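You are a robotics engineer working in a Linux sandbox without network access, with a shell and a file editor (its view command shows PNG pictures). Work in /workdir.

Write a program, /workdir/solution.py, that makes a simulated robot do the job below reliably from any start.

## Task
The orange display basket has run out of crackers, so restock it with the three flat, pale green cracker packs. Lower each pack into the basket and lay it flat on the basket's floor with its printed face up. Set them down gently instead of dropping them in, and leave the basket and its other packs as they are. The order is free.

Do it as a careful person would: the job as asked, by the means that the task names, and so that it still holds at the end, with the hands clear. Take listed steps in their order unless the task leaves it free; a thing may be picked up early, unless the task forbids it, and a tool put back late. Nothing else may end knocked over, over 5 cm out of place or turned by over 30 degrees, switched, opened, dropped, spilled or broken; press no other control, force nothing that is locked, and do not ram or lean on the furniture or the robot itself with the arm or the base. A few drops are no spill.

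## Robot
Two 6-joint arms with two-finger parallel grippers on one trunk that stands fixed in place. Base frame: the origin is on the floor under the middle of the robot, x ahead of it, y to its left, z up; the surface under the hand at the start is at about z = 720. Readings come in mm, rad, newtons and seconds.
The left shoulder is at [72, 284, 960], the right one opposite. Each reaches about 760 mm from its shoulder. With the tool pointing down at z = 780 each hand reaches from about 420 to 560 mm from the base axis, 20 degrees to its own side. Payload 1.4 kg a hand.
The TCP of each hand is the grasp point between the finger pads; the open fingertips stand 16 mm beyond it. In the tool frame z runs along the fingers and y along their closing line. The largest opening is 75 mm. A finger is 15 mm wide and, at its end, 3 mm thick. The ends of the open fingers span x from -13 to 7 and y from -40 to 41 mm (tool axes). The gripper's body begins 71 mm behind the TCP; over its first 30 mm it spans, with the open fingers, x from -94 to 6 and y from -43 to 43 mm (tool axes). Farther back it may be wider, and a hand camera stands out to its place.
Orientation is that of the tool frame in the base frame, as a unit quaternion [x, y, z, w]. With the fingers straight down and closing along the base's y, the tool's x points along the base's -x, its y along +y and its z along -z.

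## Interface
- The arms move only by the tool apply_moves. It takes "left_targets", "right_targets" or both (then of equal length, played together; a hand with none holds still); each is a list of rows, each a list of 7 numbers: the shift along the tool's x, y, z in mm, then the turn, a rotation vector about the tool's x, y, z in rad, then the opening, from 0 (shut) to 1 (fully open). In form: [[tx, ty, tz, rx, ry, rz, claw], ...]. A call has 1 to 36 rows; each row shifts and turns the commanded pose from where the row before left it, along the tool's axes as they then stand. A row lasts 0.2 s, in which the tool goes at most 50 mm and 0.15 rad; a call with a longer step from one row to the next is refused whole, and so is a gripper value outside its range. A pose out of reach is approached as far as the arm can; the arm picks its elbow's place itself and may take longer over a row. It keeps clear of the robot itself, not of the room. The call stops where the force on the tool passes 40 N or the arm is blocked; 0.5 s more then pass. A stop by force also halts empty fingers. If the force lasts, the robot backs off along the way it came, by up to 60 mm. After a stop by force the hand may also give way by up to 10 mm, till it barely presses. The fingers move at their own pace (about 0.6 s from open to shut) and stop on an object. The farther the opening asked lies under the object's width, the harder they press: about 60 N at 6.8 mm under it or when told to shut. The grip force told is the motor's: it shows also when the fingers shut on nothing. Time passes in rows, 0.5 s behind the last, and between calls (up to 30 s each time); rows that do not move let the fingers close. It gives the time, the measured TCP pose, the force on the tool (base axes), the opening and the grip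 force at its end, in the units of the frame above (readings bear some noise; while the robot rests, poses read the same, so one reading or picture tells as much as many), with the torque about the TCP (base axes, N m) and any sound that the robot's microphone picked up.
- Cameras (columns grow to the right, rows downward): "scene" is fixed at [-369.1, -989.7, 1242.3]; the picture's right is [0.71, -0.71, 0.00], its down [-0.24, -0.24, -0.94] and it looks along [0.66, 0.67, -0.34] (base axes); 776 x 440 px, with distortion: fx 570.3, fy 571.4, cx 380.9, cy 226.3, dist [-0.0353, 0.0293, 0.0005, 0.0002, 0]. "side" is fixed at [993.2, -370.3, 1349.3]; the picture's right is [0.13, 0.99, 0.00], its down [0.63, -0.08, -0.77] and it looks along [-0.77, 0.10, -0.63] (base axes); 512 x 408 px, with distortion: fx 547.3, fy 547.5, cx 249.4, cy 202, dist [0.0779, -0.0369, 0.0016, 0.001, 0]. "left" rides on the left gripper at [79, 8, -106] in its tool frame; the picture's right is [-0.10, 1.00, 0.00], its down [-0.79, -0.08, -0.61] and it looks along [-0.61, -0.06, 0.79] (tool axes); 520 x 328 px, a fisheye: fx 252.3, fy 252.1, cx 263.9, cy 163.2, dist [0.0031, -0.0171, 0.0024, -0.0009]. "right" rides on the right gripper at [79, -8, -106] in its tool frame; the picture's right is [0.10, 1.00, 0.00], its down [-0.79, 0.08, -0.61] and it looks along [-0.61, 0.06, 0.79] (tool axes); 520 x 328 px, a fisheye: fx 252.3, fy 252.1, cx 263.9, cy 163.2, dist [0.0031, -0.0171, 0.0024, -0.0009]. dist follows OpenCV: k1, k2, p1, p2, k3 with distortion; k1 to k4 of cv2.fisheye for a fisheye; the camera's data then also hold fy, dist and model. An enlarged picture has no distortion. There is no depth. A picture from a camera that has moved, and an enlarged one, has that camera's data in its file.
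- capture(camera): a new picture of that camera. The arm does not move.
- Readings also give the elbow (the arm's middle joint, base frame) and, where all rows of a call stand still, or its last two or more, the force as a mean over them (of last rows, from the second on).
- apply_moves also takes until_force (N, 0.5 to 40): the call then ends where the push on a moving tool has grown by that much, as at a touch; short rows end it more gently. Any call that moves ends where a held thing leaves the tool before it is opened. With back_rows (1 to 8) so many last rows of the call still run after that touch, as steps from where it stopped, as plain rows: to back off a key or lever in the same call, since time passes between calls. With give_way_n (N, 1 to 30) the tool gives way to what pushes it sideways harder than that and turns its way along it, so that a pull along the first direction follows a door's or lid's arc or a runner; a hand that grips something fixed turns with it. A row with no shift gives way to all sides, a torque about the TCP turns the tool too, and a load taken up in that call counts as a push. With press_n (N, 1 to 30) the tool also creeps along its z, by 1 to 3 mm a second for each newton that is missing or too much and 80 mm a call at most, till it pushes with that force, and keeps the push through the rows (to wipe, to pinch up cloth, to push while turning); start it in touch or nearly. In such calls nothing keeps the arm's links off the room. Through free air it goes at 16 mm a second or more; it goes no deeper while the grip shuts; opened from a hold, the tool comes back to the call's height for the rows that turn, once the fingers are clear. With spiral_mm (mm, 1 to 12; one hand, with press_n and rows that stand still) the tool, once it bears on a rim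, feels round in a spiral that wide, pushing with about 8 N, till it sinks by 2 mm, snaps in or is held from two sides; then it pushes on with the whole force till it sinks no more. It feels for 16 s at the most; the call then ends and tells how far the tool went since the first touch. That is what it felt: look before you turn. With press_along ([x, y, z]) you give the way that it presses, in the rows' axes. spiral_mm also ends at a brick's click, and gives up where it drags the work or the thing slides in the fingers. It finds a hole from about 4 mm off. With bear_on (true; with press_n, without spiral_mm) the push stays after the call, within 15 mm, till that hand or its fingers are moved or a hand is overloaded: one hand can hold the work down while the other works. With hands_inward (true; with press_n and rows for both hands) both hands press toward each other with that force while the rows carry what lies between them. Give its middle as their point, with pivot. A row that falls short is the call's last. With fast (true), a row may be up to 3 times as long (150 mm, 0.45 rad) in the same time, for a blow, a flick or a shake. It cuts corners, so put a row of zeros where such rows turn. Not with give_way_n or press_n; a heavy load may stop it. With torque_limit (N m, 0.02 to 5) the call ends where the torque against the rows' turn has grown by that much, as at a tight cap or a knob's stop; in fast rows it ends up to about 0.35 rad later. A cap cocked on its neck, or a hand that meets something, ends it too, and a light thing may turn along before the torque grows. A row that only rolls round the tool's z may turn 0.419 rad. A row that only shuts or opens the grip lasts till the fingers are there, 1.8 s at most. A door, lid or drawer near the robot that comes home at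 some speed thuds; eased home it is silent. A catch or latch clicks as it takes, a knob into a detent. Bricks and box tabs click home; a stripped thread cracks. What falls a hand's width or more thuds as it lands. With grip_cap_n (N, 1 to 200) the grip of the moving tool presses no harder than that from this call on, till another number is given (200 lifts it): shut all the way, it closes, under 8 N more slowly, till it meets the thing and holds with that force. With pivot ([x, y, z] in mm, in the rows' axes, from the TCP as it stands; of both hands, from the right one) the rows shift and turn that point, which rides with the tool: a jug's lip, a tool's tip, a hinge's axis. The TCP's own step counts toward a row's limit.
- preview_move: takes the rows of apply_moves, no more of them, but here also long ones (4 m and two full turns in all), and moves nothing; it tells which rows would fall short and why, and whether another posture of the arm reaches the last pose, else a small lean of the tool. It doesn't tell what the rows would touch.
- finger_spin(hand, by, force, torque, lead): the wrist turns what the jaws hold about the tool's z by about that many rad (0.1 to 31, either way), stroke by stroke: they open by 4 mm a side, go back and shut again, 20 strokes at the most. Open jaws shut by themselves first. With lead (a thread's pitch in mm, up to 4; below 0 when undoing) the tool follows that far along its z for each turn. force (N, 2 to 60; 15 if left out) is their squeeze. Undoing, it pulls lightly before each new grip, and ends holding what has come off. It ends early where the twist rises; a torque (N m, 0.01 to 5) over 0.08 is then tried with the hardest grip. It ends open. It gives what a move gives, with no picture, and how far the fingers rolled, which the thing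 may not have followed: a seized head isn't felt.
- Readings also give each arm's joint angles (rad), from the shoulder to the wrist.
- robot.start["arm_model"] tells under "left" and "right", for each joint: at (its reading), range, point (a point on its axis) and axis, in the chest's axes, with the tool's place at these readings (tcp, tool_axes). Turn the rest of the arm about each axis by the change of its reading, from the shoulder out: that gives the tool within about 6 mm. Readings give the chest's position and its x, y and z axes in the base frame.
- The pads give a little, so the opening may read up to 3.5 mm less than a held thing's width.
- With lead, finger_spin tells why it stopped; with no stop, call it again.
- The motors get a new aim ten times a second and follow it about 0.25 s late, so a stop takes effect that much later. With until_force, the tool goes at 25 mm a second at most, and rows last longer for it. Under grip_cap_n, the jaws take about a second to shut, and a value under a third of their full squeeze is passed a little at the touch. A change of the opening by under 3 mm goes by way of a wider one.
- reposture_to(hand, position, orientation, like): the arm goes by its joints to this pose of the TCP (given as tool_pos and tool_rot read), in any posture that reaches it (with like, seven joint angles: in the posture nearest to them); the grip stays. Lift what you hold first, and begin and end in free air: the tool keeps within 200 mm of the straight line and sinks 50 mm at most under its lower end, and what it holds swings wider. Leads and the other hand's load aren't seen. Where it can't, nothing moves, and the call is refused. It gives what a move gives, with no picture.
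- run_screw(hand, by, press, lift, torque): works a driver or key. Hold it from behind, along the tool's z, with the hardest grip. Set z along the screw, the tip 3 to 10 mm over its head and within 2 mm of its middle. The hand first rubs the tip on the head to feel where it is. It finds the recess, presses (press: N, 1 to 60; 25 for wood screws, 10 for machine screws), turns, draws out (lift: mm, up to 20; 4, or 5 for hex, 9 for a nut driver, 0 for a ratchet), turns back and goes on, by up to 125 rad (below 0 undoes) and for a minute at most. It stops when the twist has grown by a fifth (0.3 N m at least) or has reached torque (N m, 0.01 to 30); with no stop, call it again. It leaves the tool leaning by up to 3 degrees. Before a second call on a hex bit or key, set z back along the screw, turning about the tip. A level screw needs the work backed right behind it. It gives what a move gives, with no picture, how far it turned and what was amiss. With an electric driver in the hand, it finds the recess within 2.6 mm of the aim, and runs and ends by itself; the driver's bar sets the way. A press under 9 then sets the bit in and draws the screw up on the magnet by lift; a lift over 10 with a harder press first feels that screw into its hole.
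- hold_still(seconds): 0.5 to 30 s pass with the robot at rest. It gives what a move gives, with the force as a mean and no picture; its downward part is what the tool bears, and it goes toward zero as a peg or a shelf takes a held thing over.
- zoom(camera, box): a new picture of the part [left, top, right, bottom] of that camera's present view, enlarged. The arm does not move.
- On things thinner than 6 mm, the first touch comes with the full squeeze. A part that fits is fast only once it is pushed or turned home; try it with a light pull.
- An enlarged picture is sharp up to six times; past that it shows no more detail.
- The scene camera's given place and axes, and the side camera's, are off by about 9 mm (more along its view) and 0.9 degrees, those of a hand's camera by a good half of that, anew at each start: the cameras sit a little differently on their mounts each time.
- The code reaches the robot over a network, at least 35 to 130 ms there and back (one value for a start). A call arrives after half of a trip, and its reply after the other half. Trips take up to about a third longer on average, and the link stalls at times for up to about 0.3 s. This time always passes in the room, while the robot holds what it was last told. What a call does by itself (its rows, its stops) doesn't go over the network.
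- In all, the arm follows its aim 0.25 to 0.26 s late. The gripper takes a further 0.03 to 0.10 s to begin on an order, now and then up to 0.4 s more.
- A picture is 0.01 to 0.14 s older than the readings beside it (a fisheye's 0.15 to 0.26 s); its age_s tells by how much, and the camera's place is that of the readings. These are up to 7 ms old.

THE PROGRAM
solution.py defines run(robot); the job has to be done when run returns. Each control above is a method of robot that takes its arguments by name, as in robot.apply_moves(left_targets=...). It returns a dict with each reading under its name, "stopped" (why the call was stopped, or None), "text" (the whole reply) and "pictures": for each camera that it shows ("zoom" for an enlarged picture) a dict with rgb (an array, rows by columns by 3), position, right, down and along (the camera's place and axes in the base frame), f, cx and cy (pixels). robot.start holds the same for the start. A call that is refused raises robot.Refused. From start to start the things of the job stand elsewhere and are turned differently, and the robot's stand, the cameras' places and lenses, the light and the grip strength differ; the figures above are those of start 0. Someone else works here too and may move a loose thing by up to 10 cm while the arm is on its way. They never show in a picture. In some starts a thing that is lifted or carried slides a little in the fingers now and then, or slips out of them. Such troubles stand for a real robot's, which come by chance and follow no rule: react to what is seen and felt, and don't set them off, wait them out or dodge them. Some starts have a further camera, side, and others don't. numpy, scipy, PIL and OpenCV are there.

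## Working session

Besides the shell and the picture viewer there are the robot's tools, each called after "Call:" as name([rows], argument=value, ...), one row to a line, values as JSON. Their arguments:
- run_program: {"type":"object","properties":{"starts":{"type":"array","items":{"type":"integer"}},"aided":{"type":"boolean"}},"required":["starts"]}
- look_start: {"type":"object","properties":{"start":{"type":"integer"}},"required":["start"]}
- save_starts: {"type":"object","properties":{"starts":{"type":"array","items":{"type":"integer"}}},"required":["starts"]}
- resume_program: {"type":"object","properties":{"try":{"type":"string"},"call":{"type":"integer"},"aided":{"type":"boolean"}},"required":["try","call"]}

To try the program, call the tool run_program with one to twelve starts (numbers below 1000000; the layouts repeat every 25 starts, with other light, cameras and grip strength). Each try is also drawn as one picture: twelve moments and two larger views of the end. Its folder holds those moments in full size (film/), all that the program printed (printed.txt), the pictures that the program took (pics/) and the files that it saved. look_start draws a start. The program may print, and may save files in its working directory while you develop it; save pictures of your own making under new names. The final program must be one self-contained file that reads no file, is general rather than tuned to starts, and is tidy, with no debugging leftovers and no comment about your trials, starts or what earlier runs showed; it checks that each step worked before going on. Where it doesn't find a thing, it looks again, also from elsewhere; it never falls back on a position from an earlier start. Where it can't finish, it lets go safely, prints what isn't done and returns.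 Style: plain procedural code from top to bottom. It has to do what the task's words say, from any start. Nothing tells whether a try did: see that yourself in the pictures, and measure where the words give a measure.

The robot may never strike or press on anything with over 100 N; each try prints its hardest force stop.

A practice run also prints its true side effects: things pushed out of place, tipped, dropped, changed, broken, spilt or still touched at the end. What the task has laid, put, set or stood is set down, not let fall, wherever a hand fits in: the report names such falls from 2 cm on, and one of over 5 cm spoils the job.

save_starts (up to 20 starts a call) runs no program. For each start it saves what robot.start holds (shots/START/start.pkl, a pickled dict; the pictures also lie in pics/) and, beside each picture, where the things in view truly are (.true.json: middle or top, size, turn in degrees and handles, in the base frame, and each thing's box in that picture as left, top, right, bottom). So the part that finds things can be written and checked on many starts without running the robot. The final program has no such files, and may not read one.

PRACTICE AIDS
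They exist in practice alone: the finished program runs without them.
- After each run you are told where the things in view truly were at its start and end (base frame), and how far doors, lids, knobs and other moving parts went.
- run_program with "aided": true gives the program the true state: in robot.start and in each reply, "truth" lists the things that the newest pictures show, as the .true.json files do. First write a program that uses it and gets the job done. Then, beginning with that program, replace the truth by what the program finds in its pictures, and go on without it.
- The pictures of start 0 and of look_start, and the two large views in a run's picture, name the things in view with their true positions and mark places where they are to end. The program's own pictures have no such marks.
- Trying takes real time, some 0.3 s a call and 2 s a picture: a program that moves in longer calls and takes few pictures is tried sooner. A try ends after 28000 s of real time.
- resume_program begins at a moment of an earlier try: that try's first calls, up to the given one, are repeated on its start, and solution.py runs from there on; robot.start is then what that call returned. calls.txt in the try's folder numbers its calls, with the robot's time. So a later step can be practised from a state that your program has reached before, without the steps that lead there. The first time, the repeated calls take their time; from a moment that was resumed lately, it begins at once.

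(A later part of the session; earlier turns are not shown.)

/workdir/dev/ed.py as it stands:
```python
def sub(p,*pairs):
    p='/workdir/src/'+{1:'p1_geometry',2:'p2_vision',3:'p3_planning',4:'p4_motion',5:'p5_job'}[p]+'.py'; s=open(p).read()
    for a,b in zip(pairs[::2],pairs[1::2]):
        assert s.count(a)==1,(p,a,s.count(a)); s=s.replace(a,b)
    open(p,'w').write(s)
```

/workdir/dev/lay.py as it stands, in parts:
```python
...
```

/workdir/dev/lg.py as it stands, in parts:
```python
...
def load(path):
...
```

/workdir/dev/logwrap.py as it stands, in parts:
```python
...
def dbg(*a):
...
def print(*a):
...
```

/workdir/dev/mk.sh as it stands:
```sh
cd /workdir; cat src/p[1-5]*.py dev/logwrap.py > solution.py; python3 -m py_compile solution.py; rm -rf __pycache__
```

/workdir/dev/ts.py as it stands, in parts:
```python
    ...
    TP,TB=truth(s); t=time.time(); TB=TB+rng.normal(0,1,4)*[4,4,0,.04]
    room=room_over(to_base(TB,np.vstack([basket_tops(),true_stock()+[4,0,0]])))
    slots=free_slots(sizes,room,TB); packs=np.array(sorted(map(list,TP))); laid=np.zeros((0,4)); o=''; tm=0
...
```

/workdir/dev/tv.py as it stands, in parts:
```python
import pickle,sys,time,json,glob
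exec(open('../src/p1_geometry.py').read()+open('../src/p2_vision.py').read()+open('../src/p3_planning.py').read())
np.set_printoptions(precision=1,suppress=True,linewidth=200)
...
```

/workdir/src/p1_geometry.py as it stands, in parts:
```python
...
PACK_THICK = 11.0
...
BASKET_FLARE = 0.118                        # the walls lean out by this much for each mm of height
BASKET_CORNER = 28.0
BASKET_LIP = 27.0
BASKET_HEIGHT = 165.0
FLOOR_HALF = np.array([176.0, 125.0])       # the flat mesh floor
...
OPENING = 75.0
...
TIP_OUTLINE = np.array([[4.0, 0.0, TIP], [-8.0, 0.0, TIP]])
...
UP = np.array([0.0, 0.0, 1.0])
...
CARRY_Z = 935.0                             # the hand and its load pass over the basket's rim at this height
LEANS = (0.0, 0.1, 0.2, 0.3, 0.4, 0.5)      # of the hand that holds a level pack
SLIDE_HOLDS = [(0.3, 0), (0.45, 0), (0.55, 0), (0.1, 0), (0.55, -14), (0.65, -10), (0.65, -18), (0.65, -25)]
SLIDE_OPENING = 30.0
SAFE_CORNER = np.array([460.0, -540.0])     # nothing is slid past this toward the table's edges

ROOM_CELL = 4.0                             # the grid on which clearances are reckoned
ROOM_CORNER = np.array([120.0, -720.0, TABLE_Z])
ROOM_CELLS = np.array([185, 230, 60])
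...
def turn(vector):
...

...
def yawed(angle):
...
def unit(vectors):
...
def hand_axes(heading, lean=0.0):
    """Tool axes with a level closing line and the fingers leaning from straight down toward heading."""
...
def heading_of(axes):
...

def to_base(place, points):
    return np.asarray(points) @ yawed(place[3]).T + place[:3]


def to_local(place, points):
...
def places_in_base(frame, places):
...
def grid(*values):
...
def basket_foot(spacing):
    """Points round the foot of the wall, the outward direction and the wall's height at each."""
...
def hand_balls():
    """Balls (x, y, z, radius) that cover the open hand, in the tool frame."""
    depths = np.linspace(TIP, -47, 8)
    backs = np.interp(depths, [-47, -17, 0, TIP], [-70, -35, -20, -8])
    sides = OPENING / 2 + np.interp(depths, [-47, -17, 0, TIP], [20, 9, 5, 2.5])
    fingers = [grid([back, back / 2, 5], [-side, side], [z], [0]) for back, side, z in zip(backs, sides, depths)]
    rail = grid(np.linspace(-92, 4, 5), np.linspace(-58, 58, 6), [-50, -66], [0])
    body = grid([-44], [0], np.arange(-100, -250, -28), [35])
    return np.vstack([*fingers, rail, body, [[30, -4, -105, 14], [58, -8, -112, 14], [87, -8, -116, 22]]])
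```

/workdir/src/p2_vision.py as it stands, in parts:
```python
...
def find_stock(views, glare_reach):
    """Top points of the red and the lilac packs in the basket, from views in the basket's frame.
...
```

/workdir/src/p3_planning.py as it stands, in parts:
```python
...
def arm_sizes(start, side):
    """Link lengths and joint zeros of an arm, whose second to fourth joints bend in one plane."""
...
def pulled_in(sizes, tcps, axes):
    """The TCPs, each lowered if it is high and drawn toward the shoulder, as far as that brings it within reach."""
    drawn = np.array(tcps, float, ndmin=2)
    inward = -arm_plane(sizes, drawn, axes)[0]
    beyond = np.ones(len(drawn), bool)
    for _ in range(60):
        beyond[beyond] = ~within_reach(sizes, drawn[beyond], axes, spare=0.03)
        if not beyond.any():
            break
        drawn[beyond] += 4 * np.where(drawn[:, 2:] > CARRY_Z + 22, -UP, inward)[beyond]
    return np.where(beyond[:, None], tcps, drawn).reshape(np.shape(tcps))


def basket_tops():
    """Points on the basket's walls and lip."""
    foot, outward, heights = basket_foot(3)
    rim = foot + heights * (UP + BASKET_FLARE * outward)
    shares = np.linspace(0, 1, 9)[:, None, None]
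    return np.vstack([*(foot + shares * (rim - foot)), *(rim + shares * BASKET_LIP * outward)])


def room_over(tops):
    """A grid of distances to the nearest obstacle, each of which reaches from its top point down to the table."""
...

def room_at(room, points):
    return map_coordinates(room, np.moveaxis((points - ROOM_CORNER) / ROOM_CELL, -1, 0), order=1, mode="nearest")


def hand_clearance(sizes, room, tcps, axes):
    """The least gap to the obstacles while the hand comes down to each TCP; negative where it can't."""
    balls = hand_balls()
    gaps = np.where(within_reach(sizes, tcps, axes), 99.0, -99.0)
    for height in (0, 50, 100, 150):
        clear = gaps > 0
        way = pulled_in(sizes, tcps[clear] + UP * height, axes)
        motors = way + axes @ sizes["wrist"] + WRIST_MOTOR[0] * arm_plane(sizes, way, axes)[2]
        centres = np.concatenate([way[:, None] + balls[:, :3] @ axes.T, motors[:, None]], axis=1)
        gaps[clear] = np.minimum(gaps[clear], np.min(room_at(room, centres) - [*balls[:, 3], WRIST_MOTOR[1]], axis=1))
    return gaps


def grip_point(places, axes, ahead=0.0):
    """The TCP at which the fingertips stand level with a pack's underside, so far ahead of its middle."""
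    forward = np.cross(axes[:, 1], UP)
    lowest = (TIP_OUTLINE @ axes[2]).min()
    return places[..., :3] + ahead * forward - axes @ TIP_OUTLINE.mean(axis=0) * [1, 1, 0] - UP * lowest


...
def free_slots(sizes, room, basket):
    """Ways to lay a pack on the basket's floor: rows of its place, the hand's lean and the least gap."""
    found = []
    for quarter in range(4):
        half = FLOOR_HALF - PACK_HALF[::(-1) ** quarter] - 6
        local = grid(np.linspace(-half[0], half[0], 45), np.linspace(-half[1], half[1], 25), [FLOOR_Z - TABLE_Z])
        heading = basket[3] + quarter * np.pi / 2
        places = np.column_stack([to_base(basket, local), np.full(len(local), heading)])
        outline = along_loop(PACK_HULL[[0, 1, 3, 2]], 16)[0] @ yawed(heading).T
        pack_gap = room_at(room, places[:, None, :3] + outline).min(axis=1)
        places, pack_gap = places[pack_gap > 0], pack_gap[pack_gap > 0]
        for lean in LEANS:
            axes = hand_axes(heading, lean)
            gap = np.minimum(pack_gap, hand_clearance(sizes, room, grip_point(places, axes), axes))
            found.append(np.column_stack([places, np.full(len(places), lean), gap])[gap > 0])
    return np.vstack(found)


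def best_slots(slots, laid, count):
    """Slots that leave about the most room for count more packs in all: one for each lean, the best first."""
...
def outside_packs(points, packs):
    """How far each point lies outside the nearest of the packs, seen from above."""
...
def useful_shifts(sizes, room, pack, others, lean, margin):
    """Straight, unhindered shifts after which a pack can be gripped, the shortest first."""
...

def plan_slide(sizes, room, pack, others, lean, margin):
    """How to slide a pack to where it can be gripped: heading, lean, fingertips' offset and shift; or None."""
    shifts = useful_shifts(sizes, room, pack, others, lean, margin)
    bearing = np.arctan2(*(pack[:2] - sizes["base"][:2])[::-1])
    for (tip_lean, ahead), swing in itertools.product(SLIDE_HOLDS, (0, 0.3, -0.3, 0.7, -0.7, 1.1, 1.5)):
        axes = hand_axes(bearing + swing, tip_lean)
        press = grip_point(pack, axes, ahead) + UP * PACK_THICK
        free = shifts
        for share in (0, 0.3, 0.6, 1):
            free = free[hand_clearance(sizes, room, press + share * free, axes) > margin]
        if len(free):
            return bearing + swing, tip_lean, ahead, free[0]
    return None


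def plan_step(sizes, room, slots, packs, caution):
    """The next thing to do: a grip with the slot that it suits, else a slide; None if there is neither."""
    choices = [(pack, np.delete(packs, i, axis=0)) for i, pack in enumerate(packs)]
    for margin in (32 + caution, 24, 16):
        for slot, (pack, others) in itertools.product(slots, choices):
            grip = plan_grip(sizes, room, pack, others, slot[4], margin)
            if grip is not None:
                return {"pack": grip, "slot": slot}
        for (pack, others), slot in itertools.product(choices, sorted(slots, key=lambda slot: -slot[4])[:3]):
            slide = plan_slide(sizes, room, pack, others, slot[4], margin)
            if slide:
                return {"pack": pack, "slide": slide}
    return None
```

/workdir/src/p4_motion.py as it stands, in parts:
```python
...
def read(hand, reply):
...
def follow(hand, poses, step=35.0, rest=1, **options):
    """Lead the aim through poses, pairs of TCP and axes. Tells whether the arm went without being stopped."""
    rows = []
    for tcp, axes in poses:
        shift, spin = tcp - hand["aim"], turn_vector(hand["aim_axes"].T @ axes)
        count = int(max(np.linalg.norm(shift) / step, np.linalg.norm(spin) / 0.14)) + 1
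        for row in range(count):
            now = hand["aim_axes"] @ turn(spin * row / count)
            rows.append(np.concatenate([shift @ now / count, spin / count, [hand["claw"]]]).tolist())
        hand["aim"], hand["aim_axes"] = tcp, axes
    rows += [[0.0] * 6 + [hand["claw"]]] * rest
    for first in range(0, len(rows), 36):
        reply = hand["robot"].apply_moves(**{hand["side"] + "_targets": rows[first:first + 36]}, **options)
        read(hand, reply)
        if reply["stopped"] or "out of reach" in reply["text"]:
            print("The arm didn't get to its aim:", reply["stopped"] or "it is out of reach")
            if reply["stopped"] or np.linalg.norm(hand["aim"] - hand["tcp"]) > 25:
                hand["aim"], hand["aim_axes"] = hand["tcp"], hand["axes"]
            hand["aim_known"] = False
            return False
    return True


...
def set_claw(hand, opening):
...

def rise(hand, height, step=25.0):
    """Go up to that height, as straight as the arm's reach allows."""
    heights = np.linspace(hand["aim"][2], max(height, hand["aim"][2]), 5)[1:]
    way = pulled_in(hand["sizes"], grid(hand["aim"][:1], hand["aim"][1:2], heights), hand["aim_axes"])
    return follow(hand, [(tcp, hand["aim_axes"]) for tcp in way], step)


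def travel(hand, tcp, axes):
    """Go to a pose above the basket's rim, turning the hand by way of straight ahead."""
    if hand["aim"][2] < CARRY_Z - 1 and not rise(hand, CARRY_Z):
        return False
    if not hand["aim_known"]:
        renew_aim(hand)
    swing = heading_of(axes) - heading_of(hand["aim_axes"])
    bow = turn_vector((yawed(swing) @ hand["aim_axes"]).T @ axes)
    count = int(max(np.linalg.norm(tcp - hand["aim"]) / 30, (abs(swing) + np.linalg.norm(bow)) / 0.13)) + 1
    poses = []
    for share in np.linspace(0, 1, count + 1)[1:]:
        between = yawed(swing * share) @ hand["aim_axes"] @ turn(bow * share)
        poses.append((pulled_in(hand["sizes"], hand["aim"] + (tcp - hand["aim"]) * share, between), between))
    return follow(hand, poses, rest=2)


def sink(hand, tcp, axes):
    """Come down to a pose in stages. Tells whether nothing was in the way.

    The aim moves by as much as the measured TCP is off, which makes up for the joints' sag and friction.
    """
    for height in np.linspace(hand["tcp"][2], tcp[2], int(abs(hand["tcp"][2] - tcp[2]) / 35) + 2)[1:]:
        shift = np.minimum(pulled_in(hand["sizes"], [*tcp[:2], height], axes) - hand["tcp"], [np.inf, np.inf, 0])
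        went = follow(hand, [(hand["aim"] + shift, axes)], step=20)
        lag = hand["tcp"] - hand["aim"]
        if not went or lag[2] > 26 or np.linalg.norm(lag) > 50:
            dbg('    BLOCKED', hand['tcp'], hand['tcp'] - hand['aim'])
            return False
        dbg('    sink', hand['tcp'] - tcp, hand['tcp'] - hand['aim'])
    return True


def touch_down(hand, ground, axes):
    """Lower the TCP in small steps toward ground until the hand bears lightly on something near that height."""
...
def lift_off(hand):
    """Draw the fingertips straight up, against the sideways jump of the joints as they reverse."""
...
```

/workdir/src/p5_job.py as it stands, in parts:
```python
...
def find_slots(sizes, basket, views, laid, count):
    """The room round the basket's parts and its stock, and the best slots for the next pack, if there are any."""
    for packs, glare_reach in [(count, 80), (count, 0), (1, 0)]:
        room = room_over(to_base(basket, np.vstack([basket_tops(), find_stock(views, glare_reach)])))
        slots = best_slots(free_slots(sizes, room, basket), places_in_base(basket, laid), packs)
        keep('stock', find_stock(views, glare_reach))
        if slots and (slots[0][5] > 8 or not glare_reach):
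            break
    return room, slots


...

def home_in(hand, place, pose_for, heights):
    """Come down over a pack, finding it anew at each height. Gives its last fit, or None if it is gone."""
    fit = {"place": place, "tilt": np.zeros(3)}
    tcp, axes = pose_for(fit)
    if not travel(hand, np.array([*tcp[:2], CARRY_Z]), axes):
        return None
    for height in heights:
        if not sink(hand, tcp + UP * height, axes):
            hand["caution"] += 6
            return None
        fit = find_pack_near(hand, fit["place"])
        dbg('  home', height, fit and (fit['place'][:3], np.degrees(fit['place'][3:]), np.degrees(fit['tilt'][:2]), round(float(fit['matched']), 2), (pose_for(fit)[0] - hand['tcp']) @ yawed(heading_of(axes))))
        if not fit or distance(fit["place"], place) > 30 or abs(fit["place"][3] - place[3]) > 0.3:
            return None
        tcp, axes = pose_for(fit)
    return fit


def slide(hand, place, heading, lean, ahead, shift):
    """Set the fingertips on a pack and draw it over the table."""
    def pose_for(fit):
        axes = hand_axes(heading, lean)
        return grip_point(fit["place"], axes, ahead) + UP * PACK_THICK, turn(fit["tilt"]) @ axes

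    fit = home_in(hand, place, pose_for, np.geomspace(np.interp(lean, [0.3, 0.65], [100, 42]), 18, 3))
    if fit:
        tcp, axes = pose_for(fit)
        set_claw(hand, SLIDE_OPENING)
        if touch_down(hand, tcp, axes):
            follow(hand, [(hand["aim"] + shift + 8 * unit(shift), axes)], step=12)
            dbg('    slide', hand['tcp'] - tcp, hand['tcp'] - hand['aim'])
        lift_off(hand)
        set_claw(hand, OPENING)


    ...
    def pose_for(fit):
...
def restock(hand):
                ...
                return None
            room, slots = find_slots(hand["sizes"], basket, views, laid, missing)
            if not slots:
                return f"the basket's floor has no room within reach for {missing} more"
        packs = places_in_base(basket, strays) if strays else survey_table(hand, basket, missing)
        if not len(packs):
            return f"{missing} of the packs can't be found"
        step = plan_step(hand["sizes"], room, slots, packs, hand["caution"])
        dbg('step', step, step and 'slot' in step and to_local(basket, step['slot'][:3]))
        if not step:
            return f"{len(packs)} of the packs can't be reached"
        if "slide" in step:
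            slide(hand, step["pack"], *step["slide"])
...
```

View /workdir/runs/021_start15/film.png

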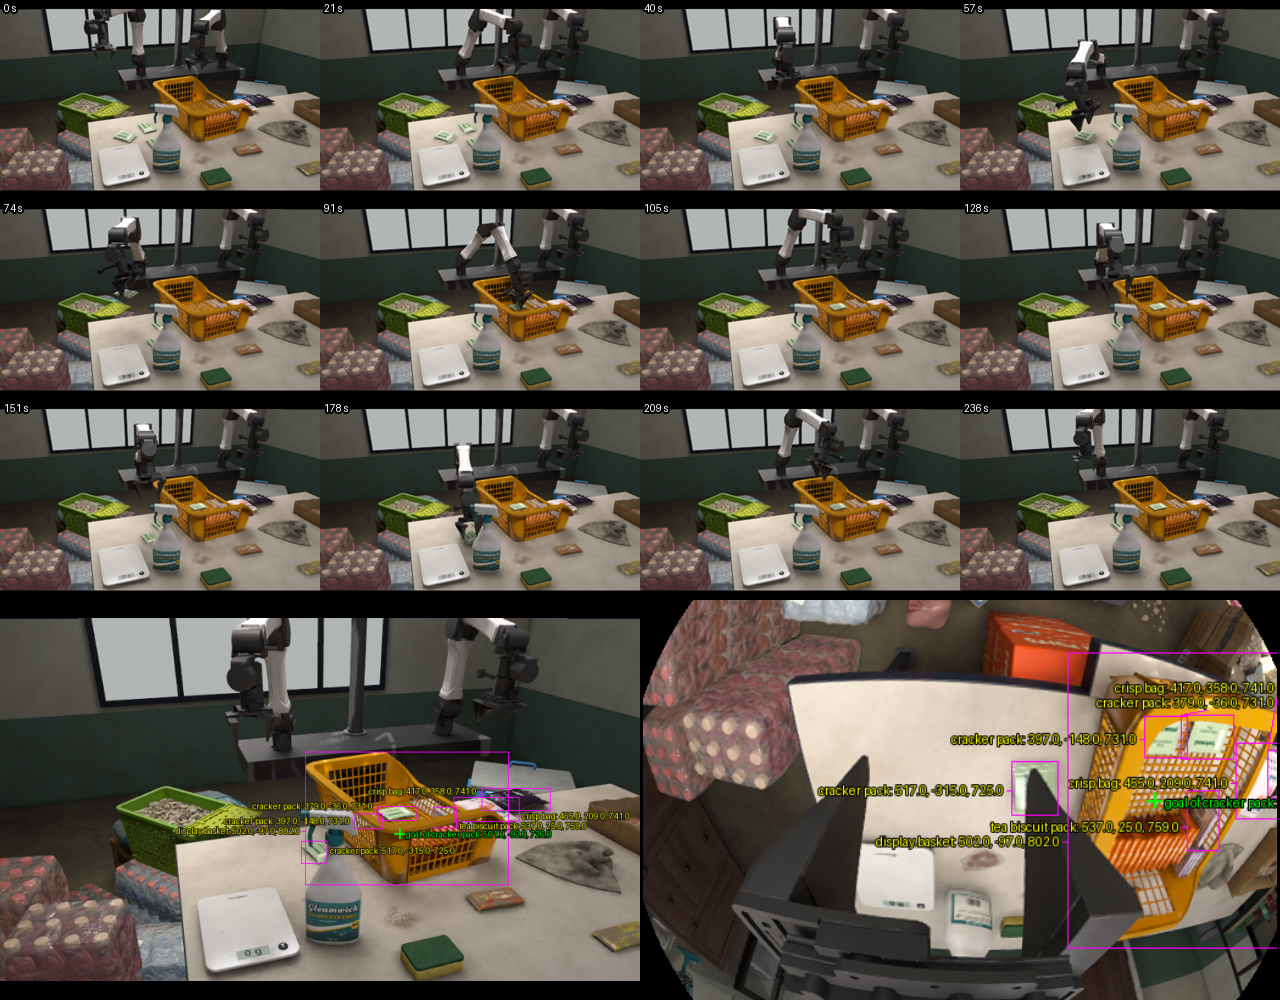

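```bash
cd /workdir/dev && cp -r ../src src_v2 && cat > e8.py <<'E'
from ed import sub
sub(1,'BASKET_LIP = 27.0\n','BASKET_LIP = 27.0                           # it stands out over the walls by this much\nLIP_DEPTH = 16.0\n',
'SLIDE_HOLDS = [(0.3, 0), (0.45, 0), (0.55, 0), (0.1, 0), (0.55, -14), (0.65, -10), (0.65, -18), (0.65, -25)]\nSLIDE_OPENING = 30.0\nSAFE_CORNER = np.array([460.0, -540.0])     # nothing is slid past this toward the table\'s edges\n',
'''
# Ways to set the fingertips on a pack to slide it: the hand's lean, and how far ahead of the pack's middle.
SLIDE_HOLDS = [(0.3, 0), (0.45, 0), (0.55, 0), (0.1, 0), (0.55, -14), (0.65, -10), (0.65, -18), (0.65, -25), (0.7, -25)]
SLIDE_OPENING = 30.0
SAFE_CORNER = np.array([460.0, -540.0])     # nothing is slid past this toward the table's edges
''',
'''    body = grid([-44], [0], np.arange(-100, -250, -28), [35])
    return np.vstack([*fingers, rail, body, [[30, -4, -105, 14], [58, -8, -112, 14], [87, -8, -116, 22]]])''',
'''    housing = grid([-92, 4], [-43, 0, 43], [-84, -101], [0])
    body = grid([-44], [0], np.arange(-100, -250, -28), [35])
    camera = [[30, -4, -105, 14], [58, -8, -112, 14], [87, -8, -116, 22]]
    return np.vstack([*fingers, rail, housing, body, camera])''')
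s=open('../src/p3_planning.py').read()
a,b=s.index('def basket_tops'),s.index('def room_at')
s=s[:a]+'''def room_around(basket, stock_tops):
    """A grid of distances to the basket's walls, its overhanging lip and its stock."""
    foot, outward, heights = basket_foot(3)
    rim = foot + heights * (UP + BASKET_FLARE * outward)
    shares = np.linspace(0, 1, 9)[:, None, None]
    standing = np.vstack([*(foot + shares * (rim - foot)), stock_tops])
    lip = np.vstack(rim + shares * BASKET_LIP * outward)
    free = np.ones(ROOM_CELLS, bool)
    for tops, depth in [(standing, BASKET_HEIGHT), (lip, LIP_DEPTH)]:
        for drop in np.arange(0, depth + 1, ROOM_CELL):
            cells = np.round((to_base(basket, tops) - drop * UP - ROOM_CORNER) / ROOM_CELL)
            free[tuple(np.clip(np.int32(cells), 0, ROOM_CELLS - 1).T)] = False
    return distance_transform_edt(free) * ROOM_CELL


'''+s[b:]
open('../src/p3_planning.py','w').write(s)
sub(3,'''def hand_clearance(sizes, room, tcps, axes):
    """The least gap to the obstacles while the hand comes down to each TCP; negative where it can't."""''',
'''def hand_clearance(sizes, room, tcps, axes, slant=UP):
    """The least gap to the obstacles while the hand comes down that slant to each TCP; negative where it can't."""''',
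'''    for height in (0, 50, 100, 150):
        clear = gaps > 0
        way = pulled_in(sizes, tcps[clear] + UP * height, axes)''',
'''    for height in range(0, 161, 20):
        clear = gaps > 0
        way = pulled_in(sizes, tcps[clear] + slant * height, axes)''',
'''    for (tip_lean, ahead), swing in itertools.product(SLIDE_HOLDS, (0, 0.3, -0.3, 0.7, -0.7, 1.1, 1.5)):
        axes = hand_axes(bearing + swing, tip_lean)
        press = grip_point(pack, axes, ahead) + UP * PACK_THICK
        free = shifts
        for share in (0, 0.3, 0.6, 1):
            free = free[hand_clearance(sizes, room, press + share * free, axes) > margin]
        if len(free):
            return bearing + swing, tip_lean, ahead, free[0]
''','''    for (tip_lean, ahead), swing in itertools.product(SLIDE_HOLDS, (0, 0.3, -0.3, 0.7, -0.7, 1.1, 1.3, 1.5, 1.7)):
        axes = hand_axes(bearing + swing, tip_lean)
        poised = grip_point(pack, axes, ahead) + UP * (PACK_THICK + 8)
        if hand_clearance(sizes, room, poised[None], axes, along_fingers(axes))[0] > margin:
            free = shifts
            for share, slant in [(1, UP), (0.6, along_fingers(axes)), (0.3, along_fingers(axes))]:
                free = free[hand_clearance(sizes, room, poised + share * free, axes, slant) > margin]
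            if len(free):
                return bearing + swing, tip_lean, ahead, free[0]
''',
'(32 + caution, 24, 16)','(32 + caution, 24, 16, 9)',
'''    for _ in range(60):
        beyond[beyond]''','''    for _ in range(120):
        beyond[beyond]''','drawn[beyond] += 4 *','drawn[beyond] += 2 *')
sub(1,'''def to_base(place''','''def along_fingers(axes):
    """The way back along the fingers, for each mm of height."""
    return axes[:, 2] / axes[2, 2]


def to_base(place''')
sub(4,'''    for tcp, axes in poses:
        shift, spin''','''    for wanted, axes in poses:
        tcp = pulled_in(hand["sizes"], wanted, axes)
        shift, spin''',
'''def rise(hand, height, step=25.0):
    """Go up to that height, as straight as the arm's reach allows."""
    heights = np.linspace(hand["aim"][2], max(height, hand["aim"][2]), 5)[1:]
    way = pulled_in(hand["sizes"], grid(hand["aim"][:1], hand["aim"][1:2], heights), hand["aim_axes"])
    return follow(hand, [(tcp, hand["aim_axes"]) for tcp in way], step)
''','''def rise(hand, height, slant=UP):
    """Go up that slant to that height, as straight as the arm's reach allows."""
    lifts = np.linspace(0, max(height - hand["aim"][2], 0), 5)[1:]
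    return follow(hand, [(hand["aim"] + slant * lift, hand["aim_axes"]) for lift in lifts], step=25)
''',
'poses.append((pulled_in(hand["sizes"], hand["aim"] + (tcp - hand["aim"]) * share, between), between))','poses.append((hand["aim"] + (tcp - hand["aim"]) * share, between))',
'''def sink(hand, tcp, axes):
    """Come down to a pose in stages.''','''def sink(hand, tcp, axes, slant=UP):
    """Come down that slant to a pose, in stages.''',
'''    for height in np.linspace(hand["tcp"][2], tcp[2], int(abs(hand["tcp"][2] - tcp[2]) / 35) + 2)[1:]:
        shift = np.minimum(pulled_in(hand["sizes"], [*tcp[:2], height], axes) - hand["tcp"], [np.inf, np.inf, 0])''',
'''    drop = hand["tcp"][2] - tcp[2]
    for height in np.linspace(drop, 0, int(abs(drop) / 35) + 2)[1:]:
        shift = np.minimum(pulled_in(hand["sizes"], tcp + slant * height, axes) - hand["tcp"], [np.inf, np.inf, 0])''')
sub(5,'room_over(to_base(basket, np.vstack([basket_tops(), find_stock(views, glare_reach)])))','room_around(basket, find_stock(views, glare_reach))',
'def home_in(hand, place, pose_for, heights):','def home_in(hand, place, pose_for, heights, slant=UP):',
'if not travel(hand, np.array([*tcp[:2], CARRY_Z]), axes):','if not travel(hand, tcp + slant * (CARRY_Z - tcp[2]), axes):',
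'if not sink(hand, tcp + UP * height, axes):','if not sink(hand, tcp + slant * height, axes, slant):',
'''    fit = home_in(hand, place, pose_for, np.geomspace(np.interp(lean, [0.3, 0.65], [100, 42]), 18, 3))
    if fit:
        tcp, axes = pose_for(fit)
        set_claw(hand, SLIDE_OPENING)
        if touch_down(hand, tcp, axes):
            follow(hand, [(hand["aim"] + shift + 8 * unit(shift), axes)], step=12)
            dbg('    slide', hand['tcp'] - tcp, hand['tcp'] - hand['aim'])
        lift_off(hand)
        set_claw(hand, OPENING)
''','''    slant = along_fingers(hand_axes(heading, lean))
    fit = home_in(hand, place, pose_for, (100, 48, 20), slant)
    drawn = False
    if fit:
        tcp, axes = pose_for(fit)
        set_claw(hand, SLIDE_OPENING)
        drawn = touch_down(hand, tcp, axes) and follow(hand, [(hand["aim"] + shift + 8 * unit(shift), axes)], step=12)
        dbg('    slide', drawn, hand['tcp'] - tcp, hand['tcp'] - hand['aim'])
        lift_off(hand)
    rise(hand, CARRY_Z, UP if drawn else slant)
    set_claw(hand, OPENING)
''')
E
python3 e8.py
cat > t17.py <<'E'
from tp import *
log,kept=pickle.load(open('../runs/021_start15/log.pkl','rb'))
K={k:x for k,i,x in kept}
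sizes=arm_sizes(log[0][2],'right'); basket,laid=K['survey']
t=time.time(); room=room_around(basket,K['stock'])
slots=best_slots(free_slots(sizes,room,basket),places_in_base(basket,laid),1); print(time.time()-t)
print(np.array(slots)); 
for x in (-120,-50,24,100,170):
  for y in (190,205,221,240,270):
    pack=np.array([*to_base(basket,[x,y,0]),basket[3]]); t=time.time()
    st=plan_step(sizes,room,slots,pack[None],0); o=''
    if st and 'slide' in st:
        h,l,a,sh=st['slide']; ax=hand_axes(h,l); o=(round(float(h),2),l,a,sh,hand_clearance(sizes,room,(grip_point(pack,ax,a)+UP*19)[None],ax,along_fingers(ax)))
    print(x,y,pack[:2],st and (o or 'grip'),round(time.time()-t,1))
E
python3 t17.py
```

```text
0.7344257831573486
[[ 483.1 -102.6  726.     4.9    0.1   12.6]
 [ 484.  -108.6  726.     4.9    0.2   12.3]
 [ 478.   -66.4  726.     4.9    0.    11.8]
 [ 493.6 -124.6  726.     6.4    0.3   11.8]]
-120 190 [ 645.2 -259.2] None 2.3
-120 205 [ 647.3 -274.1] None 2.3
-120 221 [ 649.6 -289.9] None 2.4
-120 240 [ 652.3 -308.7] None 2.5
-120 270 [ 656.5 -338.4] (0.64, 0.65, -25, array([-75., -45.,   0.]), array([26.2])) 0.9
-50 190 [ 575.9 -269. ] None 2.3
-50 205 [ 578.  -283.9] None 2.4
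-50 221 [ 580.3 -299.7] (1.3, 0.65, -25, array([  0., -60.,   0.]), array([9.3])) 2.3
-50 240 [ 582.9 -318.5] (1.26, 0.7, -25, array([-15., -60.,   0.]), array([25.9])) 1.1
-50 270 [ 587.2 -348.2] (1.21, 0.65, -10, array([-15., -45.,   0.]), array([33.4])) 0.3
24 190 [ 502.7 -279.4] None 2.7
24 205 [ 504.8 -294.3] None 3.0
24 221 [ 507.  -310.1] (1.48, 0.65, -25, array([ 30., -60.,   0.]), array([16.7])) 3.1
24 240 [ 509.7 -328.9] (1.44, 0.7, -25, array([ 15., -60.,   0.]), array([32.5])) 0.6
24 270 [ 513.9 -358.6] (1.57, 0.55, 0, array([ 15., -30.,   0.]), array([33.5])) 0.3
100 190 [ 427.4 -290.1] None 3.4
100 205 [ 429.5 -304.9] (1.49, 0.7, -25, array([ 90., -60.,   0.]), array([10.1])) 3.3
100 221 [ 431.8 -320.8] (1.44, 0.65, -25, array([ 30., -60.,   0.]), array([17.4])) 2.8
100 240 [ 434.4 -339.6] (1.39, 0.7, -25, array([ 60., -60.,   0.]), array([32.7])) 0.7
100 270 [ 438.6 -369.3] (1.52, 0.55, 0, array([ 15., -30.,   0.]), array([33.])) 0.3
170 190 [ 358.1 -299.9] None 5.7
170 205 [ 360.2 -314.7] (1.25, 0.7, -25, array([ 45., -75.,   0.]), array([19.6])) 3.7
170 221 [ 362.5 -330.6] (1.4, 0.65, -25, array([ 90., -60.,   0.]), array([28.])) 2.5
170 240 [ 365.1 -349.4] (1.34, 0.65, -18, array([ 60., -60.,   0.]), array([34.1])) 0.6
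170 270 [ 369.3 -379.1] (1.45, 0.45, 0, array([ 15., -30.,   0.]), array([32.8])) 0.2
```

```bash
cd /workdir/dev && cat > e9.py <<'E'
from ed import sub
sub(1,'''# Ways to set the fingertips on a pack to slide it: the hand's lean, and how far ahead of the pack's middle.
SLIDE_HOLDS = [(0.3, 0), (0.45, 0), (0.55, 0), (0.1, 0), (0.55, -14), (0.65, -10), (0.65, -18), (0.65, -25), (0.7, -25)]
SLIDE_OPENING = 30.0
''','''# Ways to set the fingertips on a pack to slide it: the hand's lean and how far it is ahead of the pack's middle,
# then its opening and how far it is to the side. Far to the side, only one fingertip bears on the pack.
SLIDE_LEANS = [(0.3, 0), (0.45, 0), (0.55, 0), (0.1, 0), (0.55, -14), (0.65, -10), (0.65, -18), (0.65, -25), (0.7, -25)]
SLIDE_SIDES = [(30, 0), (OPENING, -45), (OPENING, 45), (OPENING, -61), (OPENING, 61)]
SLIDE_SWINGS = (0, 0.3, -0.3, 0.7, -0.7, 1.1, 1.5)
''')
s=open('../src/p3_planning.py').read()
a,b=s.index('def plan_slide'),s.index('def plan_step')
s=s[:a]+'''def plan_slide(sizes, room, pack, others, lean, margin):
    """How to slide a pack to where it can be gripped: the hand's axes, offset and opening, and the shift; or None."""
    shifts = useful_shifts(sizes, room, pack, others, lean, margin)
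    bearing = np.arctan2(*(pack[:2] - sizes["base"][:2])[::-1])
    for (opening, aside), (tip_lean, ahead), swing in itertools.product(SLIDE_SIDES, SLIDE_LEANS, SLIDE_SWINGS):
        axes = hand_axes(bearing + swing, tip_lean)
        offset = yawed(bearing + swing) @ [ahead, aside, PACK_THICK]
        tips = pack[:3] + offset + np.outer([-1, 1], axes[:, 1]) * opening / 2
        free = shifts if outside_packs(tips, [pack]).min() < -4 and outside_packs(tips, others).min() > 8 else []
        for share, slant in [(0, along_fingers(axes)), (0.3, UP), (0.6, UP), (1, UP)]:
            if len(free):
                free = free[hand_clearance(sizes, room, grip_point(pack, axes) + offset + share * free, axes, slant) > margin]
        if len(free):
            return axes, offset, opening, free[0]
    return None


'''+s[b:]
open('../src/p3_planning.py','w').write(s)
sub(3,'''def grip_point(places, axes, ahead=0.0):
    """The TCP at which the fingertips stand level with a pack's underside, so far ahead of its middle."""
    forward = np.cross(axes[:, 1], UP)
    lowest = (TIP_OUTLINE @ axes[2]).min()
    return places[..., :3] + ahead * forward - axes''','''def grip_point(places, axes):
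    """The TCP at which the fingertips stand beside a pack's middle, level with its underside."""
    lowest = (TIP_OUTLINE @ axes[2]).min()
    return places[..., :3] - axes''')
E
python3 e9.py
cat > t17.py <<'E'
import tv
from lay import *
tv.LIP_DEPTH=float(sys.argv[1])
log,kept=pickle.load(open('../runs/021_start15/log.pkl','rb'))
K={k:x for k,i,x in kept}
sizes=arm_sizes(log[0][2],'right'); basket,laid=K['survey']
t=time.time(); room=room_around(basket,K['stock'])
slots=best_slots(free_slots(sizes,room,basket),places_in_base(basket,laid),1); print(time.time()-t)
for x in (-170,-120,-50,24,170):
  for y in (190,205,221,250):
    pack=np.array([*to_base(basket,[x,y,0]),basket[3]]); t=time.time()
    st=plan_step(sizes,room,slots[:1],pack[None],0); o=''
    if st and 'slide' in st:
        ax,off,op,sh=st['slide']; o=(round(float(heading_of(ax)),2),round(float(np.arccos(-ax[2,2])),2),off@yawed(heading_of(ax)),sh,hand_clearance(sizes,room,(grip_point(pack,ax)+off)[None],ax,along_fingers(ax)))
    print(x,y,pack[:2],str(st and (o or 'grip')).replace('array',''),round(time.time()-t,1))
E
python3 t17.py 165 > /tmp/a.txt & python3 t17.py 16; wait; cat /tmp/a.txt
```

```text
0.8511581420898438
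-170 190 [ 694.7 -252.2] None 2.3
-170 205 [ 696.9 -267.1] (0.35, 0.65, ([-25., -61.,  11.]), ([-165., -105.,    0.]), ([16.9])) 1.7
-170 221 [ 699.1 -282.9] (0.33, 0.65, ([-25., -61.,  11.]), ([-180., -120.,    0.]), ([32.4])) 0.5
-170 250 [ 703.2 -311.6] (0.28, 0.65, ([-25., -45.,  11.]), ([-180.,  -90.,    0.]), ([44.6])) 0.3
-120 190 [ 645.2 -259.2] None 2.3
-120 205 [ 647.3 -274.1] (0.34, 0.65, ([-25., -61.,  11.]), ([-120., -105.,    0.]), ([17.1])) 1.7
-120 221 [ 649.6 -289.9] (0.32, 0.65, ([-25., -61.,  11.]), ([-120., -105.,    0.]), ([32.1])) 0.5
-120 250 [ 653.7 -318.6] (0.27, 0.55, ([  0., -45.,  11.]), ([-135.,  -75.,    0.]), ([39.8])) 0.2
-50 190 [ 575.9 -269. ] None 2.7
-50 205 [ 578.  -283.9] (1.13, 0.7, ([-25., -45.,  11.]), ([-45., -90.,   0.]), ([16.4])) 1.9
-50 221 [ 580.3 -299.7] (1.1, 0.65, ([-25., -45.,  11.]), ([-60., -90.,   0.]), ([24.9])) 1.3
-50 250 [ 584.3 -328.4] (-0.05, 0.3, ([  0., -45.,  11.]), ([-60., -60.,   0.]), ([32.7])) 0.2
24 190 [ 502.7 -279.4] None 3.8
24 205 [ 504.8 -294.3] (1.11, 0.7, ([-25., -45.,  11.]), ([  0., -90.,   0.]), ([16.6])) 2.8
24 221 [ 507.  -310.1] (0.28, 0.7, ([-25., -61.,  11.]), ([  0., -90.,   0.]), ([32.2])) 1.2
24 250 [ 511.1 -338.8] (1.41, 0.65, ([-18.,  -0.,  11.]), ([  0., -60.,   0.]), ([36.1])) 0.3
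170 190 [ 358.1 -299.9] (1.1, 0.7, ([-25., -45.,  11.]), ([  0., -90.,   0.]), ([9.3])) 7.5
170 205 [ 360.2 -314.7] (1.05, 0.7, ([-25.,   0.,  11.]), ([  0., -90.,   0.]), ([17.3])) 5.0
170 221 [ 362.5 -330.6] (1.4, 0.65, ([-25., -45.,  11.]), ([ 75., -75.,   0.]), ([34.3])) 1.1
170 250 [ 366.5 -359.3] (1.31, 0.55, ([-14.,  -0.,  11.]), ([  0., -60.,   0.]), ([35.5])) 0.3
0.8722991943359375
-170 190 [ 694.7 -252.2] None 2.3
-170 205 [ 696.9 -267.1] (0.35, 0.65, ([-25., -61.,  11.]), ([-165., -105.,    0.]), ([15.3])) 2.3
-170 221 [ 699.1 -282.9] (0.33, 0.65, ([-25., -61.,  11.]), ([-180., -105.,    0.]), ([31.2])) 1.1
-170 250 [ 703.2 -311.6] (0.28, 0.65, ([-25., -45.,  11.]), ([-180.,  -90.,    0.]), ([43.6])) 0.3
-120 190 [ 645.2 -259.2] None 2.3
-120 205 [ 647.3 -274.1] (0.34, 0.65, ([-10., -61.,  11.]), ([-120.,  -90.,    0.]), ([9.6])) 2.3
-120 221 [ 649.6 -289.9] (0.32, 0.55, ([-14., -61.,  11.]), ([-120.,  -90.,    0.]), ([24.1])) 1.1
-120 250 [ 653.7 -318.6] (0.27, 0.55, ([  0., -45.,  11.]), ([-135.,  -75.,    0.]), ([37.8])) 0.2
-50 190 [ 575.9 -269. ] None 2.4
-50 205 [ 578.  -283.9] (0.33, 0.55, ([-14., -61.,  11.]), ([-45., -90.,   0.]), ([9.5])) 2.4
-50 221 [ 580.3 -299.7] (0.3, 0.55, ([-14., -61.,  11.]), ([-60., -90.,   0.]), ([26.])) 1.4
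-50 250 [ 584.3 -328.4] (-0.05, 0.3, ([  0., -45.,  11.]), ([-60., -60.,   0.]), ([32.7])) 0.2
24 190 [ 502.7 -279.4] None 2.4
24 205 [ 504.8 -294.3] (0.01, 0.1, ([ -0., -61.,  11.]), ([  0., -75.,   0.]), ([10.5])) 2.9
24 221 [ 507.  -310.1] (0.28, 0.55, ([  0., -61.,  11.]), ([  0., -75.,   0.]), ([24.1])) 1.9
24 250 [ 511.1 -338.8] (1.41, 0.7, ([-25.,  -0.,  11.]), ([  0., -60.,   0.]), ([36.6])) 0.4
170 190 [ 358.1 -299.9] None 5.0
170 205 [ 360.2 -314.7] (-0.05, 0.3, ([ -0., -61.,  11.]), ([ 45., -75.,   0.]), ([16.8])) 5.1
170 221 [ 362.5 -330.6] (0.2, 0.65, ([-25., -61.,  11.]), ([ 45., -75.,   0.]), ([32.2])) 2.0
170 250 [ 366.5 -359.3] (1.31, 0.65, ([-18.,   0.,  11.]), ([ 45., -45.,   0.]), ([37.2])) 0.5
```

```bash
cd /workdir/dev && cat > e10.py <<'E'
from ed import sub
sub(1,'BASKET_LIP = 27.0                           # it stands out over the walls by this much\nLIP_DEPTH = 16.0\n','BASKET_LIP = 27.0\n',
'(0.65, -25), (0.7, -25)]','(0.65, -25),\n               (0.65, -33), (0.7, -25), (0.7, -33)]',
'''    housing = grid([-92, 4], [-43, 0, 43], [-84, -101], [0])\n''','','rail, housing, body','rail, body')
s=open('../src/p3_planning.py').read()
a,b=s.index('def room_around'),s.index('def room_at')
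s=s[:a]+'''def room_around(basket, stock_tops):
    """A grid of distances to the basket's walls, its lip and its stock, all taken to reach down to the table."""
    foot, outward, heights = basket_foot(3)
    rim = foot + heights * (UP + BASKET_FLARE * outward)
    shares = np.linspace(0, 1, 9)[:, None, None]
    tops = np.vstack([*(foot + shares * (rim - foot)), *(rim + shares * BASKET_LIP * outward), stock_tops])
    cells = np.clip(np.int32(np.round((to_base(basket, tops) - ROOM_CORNER) / ROOM_CELL)), 0, ROOM_CELLS - 1)
    highest = np.full(ROOM_CELLS[:2], -1.0)
    np.maximum.at(highest, (cells[:, 0], cells[:, 1]), cells[:, 2])
    return distance_transform_edt(np.arange(ROOM_CELLS[2]) > highest[..., None]) * ROOM_CELL


'''+s[b:]
a,b=s.index('def plan_slide'),s.index('def plan_step')
s=s[:a]+'''def plan_slide(sizes, room, pack, others, lean, margin):
    """How to slide a pack to where it can be gripped: the hand's axes, offset and opening, and the shift; or None."""
    shifts = useful_shifts(sizes, room, pack, others, lean, margin)
    bearing = np.arctan2(*(pack[:2] - sizes["base"][:2])[::-1])
    for (opening, aside), (tip_lean, ahead), swing in itertools.product(SLIDE_SIDES, SLIDE_LEANS, SLIDE_SWINGS):
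        axes = hand_axes(bearing + swing, tip_lean)
        offset = yawed(bearing + swing) @ [ahead, aside, PACK_THICK]
        press = grip_point(pack[None], axes) + offset
        tips = pack[:3] + offset + np.outer([-1, 1], axes[:, 1]) * opening / 2
        if (outside_packs(tips, [pack]).min() < -8 and outside_packs(tips, others).min() > 8
                and hand_clearance(sizes, room, press, axes, along_fingers(axes))[0] > margin):
            free = shifts
            for share in (0.3, 0.6, 1):
                free = free[hand_clearance(sizes, room, press + share * free, axes) > margin]
            if len(free):
                return axes, offset, opening, free[0]
    return None


'''+s[b:]
open('../src/p3_planning.py','w').write(s)
sub(3,'range(0, 161, 20)','(0, 50, 100, 150)','for margin in (32 + caution, 24, 16, 9):','for margin in np.add([32, 24, 16, 9, 3], caution):')
sub(5,'def slide(hand, place, heading, lean, ahead, shift):','def slide(hand, place, level_axes, offset, opening, shift):',
'''        axes = hand_axes(heading, lean)
        return grip_point(fit["place"], axes, ahead) + UP * PACK_THICK, turn(fit["tilt"]) @ axes
''','''        return grip_point(fit["place"], level_axes) + offset, turn(fit["tilt"]) @ level_axes
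''',
'''    slant = along_fingers(hand_axes(heading, lean))
    fit = home_in(hand, place, pose_for, (100, 48, 20), slant)
    drawn = False
    if fit:
        tcp, axes = pose_for(fit)
        set_claw(hand, SLIDE_OPENING)
        drawn = touch_down(hand, tcp, axes) and follow(hand, [(hand["aim"] + shift + 8 * unit(shift), axes)], step=12)
        dbg('    slide', drawn, hand['tcp'] - tcp, hand['tcp'] - hand['aim'])
        lift_off(hand)
    rise(hand, CARRY_Z, UP if drawn else slant)
    set_claw(hand, OPENING)
''','''    fit = home_in(hand, place, pose_for, (100, 48, 20), along_fingers(level_axes))
    if fit:
        tcp, axes = pose_for(fit)
        set_claw(hand, opening)
        if touch_down(hand, tcp, axes):
            follow(hand, [(hand["aim"] + shift + 8 * unit(shift), axes)], step=12)
            dbg('    slide', hand['tcp'] - tcp, hand['tcp'] - hand['aim'])
        lift_off(hand)
        set_claw(hand, OPENING)
''',
'''dbg('step', step, step and 'slot' in step and to_local(basket, step['slot'][:3]))''',
'''dbg('step', step if not step or 'slot' in step else {'pack': step['pack'], 'slide': (round(float(heading_of(step['slide'][0])), 2), round(float(np.arccos(-step['slide'][0][2, 2])), 2), step['slide'][1] @ yawed(heading_of(step['slide'][0])), step['slide'][3])}, step and 'slot' in step and to_local(basket, step['slot'][:3]))''')
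sub(4,'''def rise(hand, height, slant=UP):
    """Go up that slant to that height,''','''def rise(hand, height):
    """Go up to that height,''','hand["aim"] + slant * lift','hand["aim"] + UP * lift')
E
python3 e10.py; sh mk.sh
sed -i 's/room=room_over(to_base(TB,np.vstack(\[basket_tops(),true_stock()+\[4,0,0\]\])))/room=room_around(TB,true_stock()+[4,0,0])/; s/h,l,a,sh=st\[.slide.\]; packs\[i,:3\]+=sh; o+=f" S{l}"/ax,off,op,sh=st["slide"]; packs[i,:3]+=sh; o+=f" S{np.arccos(-ax[2,2]):.2f}{(off@yawed(heading_of(ax)))[:2].round().astype(int)}"/' ts.py; python3 ts.py 1 1
```

```text
0  G0.1/17 MOVE G0.1/23 S0.55[-14   0] G0.5/29 0.3s
1  G0.1/18 MOVE G0.4/23 S0.65[-10   0] G0.2/18 0.3s
27  MOVE G0.0/17 S0.30[0 0] G0.4/19 S0.55[-14 -45] G0.2/27 0.5s
3  G0.2/17 G0.4/23 G0.2/26 0.1s
4  MOVE G0.2/18 G0.5/21 S0.55[0 0] G0.1/17 0.1s
5  G0.2/18 MOVE S0.55[-14   0] G0.5/22 S0.65[-33   0] G0.2/38 0.4s
6  MOVE G0.5/16 G0.5/16 G0.5/16 0.4s
7  MOVE G0.1/18 S0.55[-14   0] G0.4/22 S0.55[0 0] G0.3/23 0.2s
8  G0.5/16 MOVE G0.0/13 S0.45[0 0] G0.2/32 0.5s
9  G0.2/17 G0.2/21 MOVE S0.65[-18   0] G0.3/17 0.4s
10  MOVE G0.5/15 G0.3/26 S0.55[-14   0] G0.3/17 0.4s
11  MOVE G0.1/23 S0.55[-14   0] G0.4/23 S0.65[-25   0] G0.2/18 0.3s
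12  G0.3/18 S0.30[0 0] G0.2/17 MOVE S0.45[0 0] G0.2/26 0.1s
13  MOVE G0.5/15 G0.2/17 S0.45[0 0] G0.2/36 0.6s
14  G0.4/18 MOVE G0.4/22 S0.65[-10 -45] G0.2/28 0.1s
15  MOVE G0.2/18 G0.5/28 S0.45[0 0] G0.2/17 0.2s
16  G0.1/16 MOVE G0.5/16 S0.45[0 0] G0.2/27 0.2s
17  MOVE G0.1/18 G0.2/16 S0.65[-18   0] G0.5/30 0.4s
18  G0.2/18 MOVE S0.30[0 0] G0.5/23 S0.55[0 0] G0.2/33 0.4s
19  MOVE G0.2/15 G0.4/21 S0.45[0 0] G0.2/34 0.2s
20  MOVE G0.5/16 G0.3/20 S0.30[0 0] G0.2/33 0.4s
21  MOVE S0.30[0 0] G0.3/12 S0.30[0 0] G0.4/13 S0.45[0 0] G0.3/26 0.1s
22  MOVE G0.0/23 S0.65[-25   0] G0.3/22 NONE slots 4 [ 374.1 -291.7   -1.6] 4.3s
23  MOVE G0.5/16 G0.1/14 S0.65[-10   0] G0.2/37 0.4s
24  MOVE G0.5/22 G0.2/23 S0.55[0 0] G0.3/17 0.2s
```

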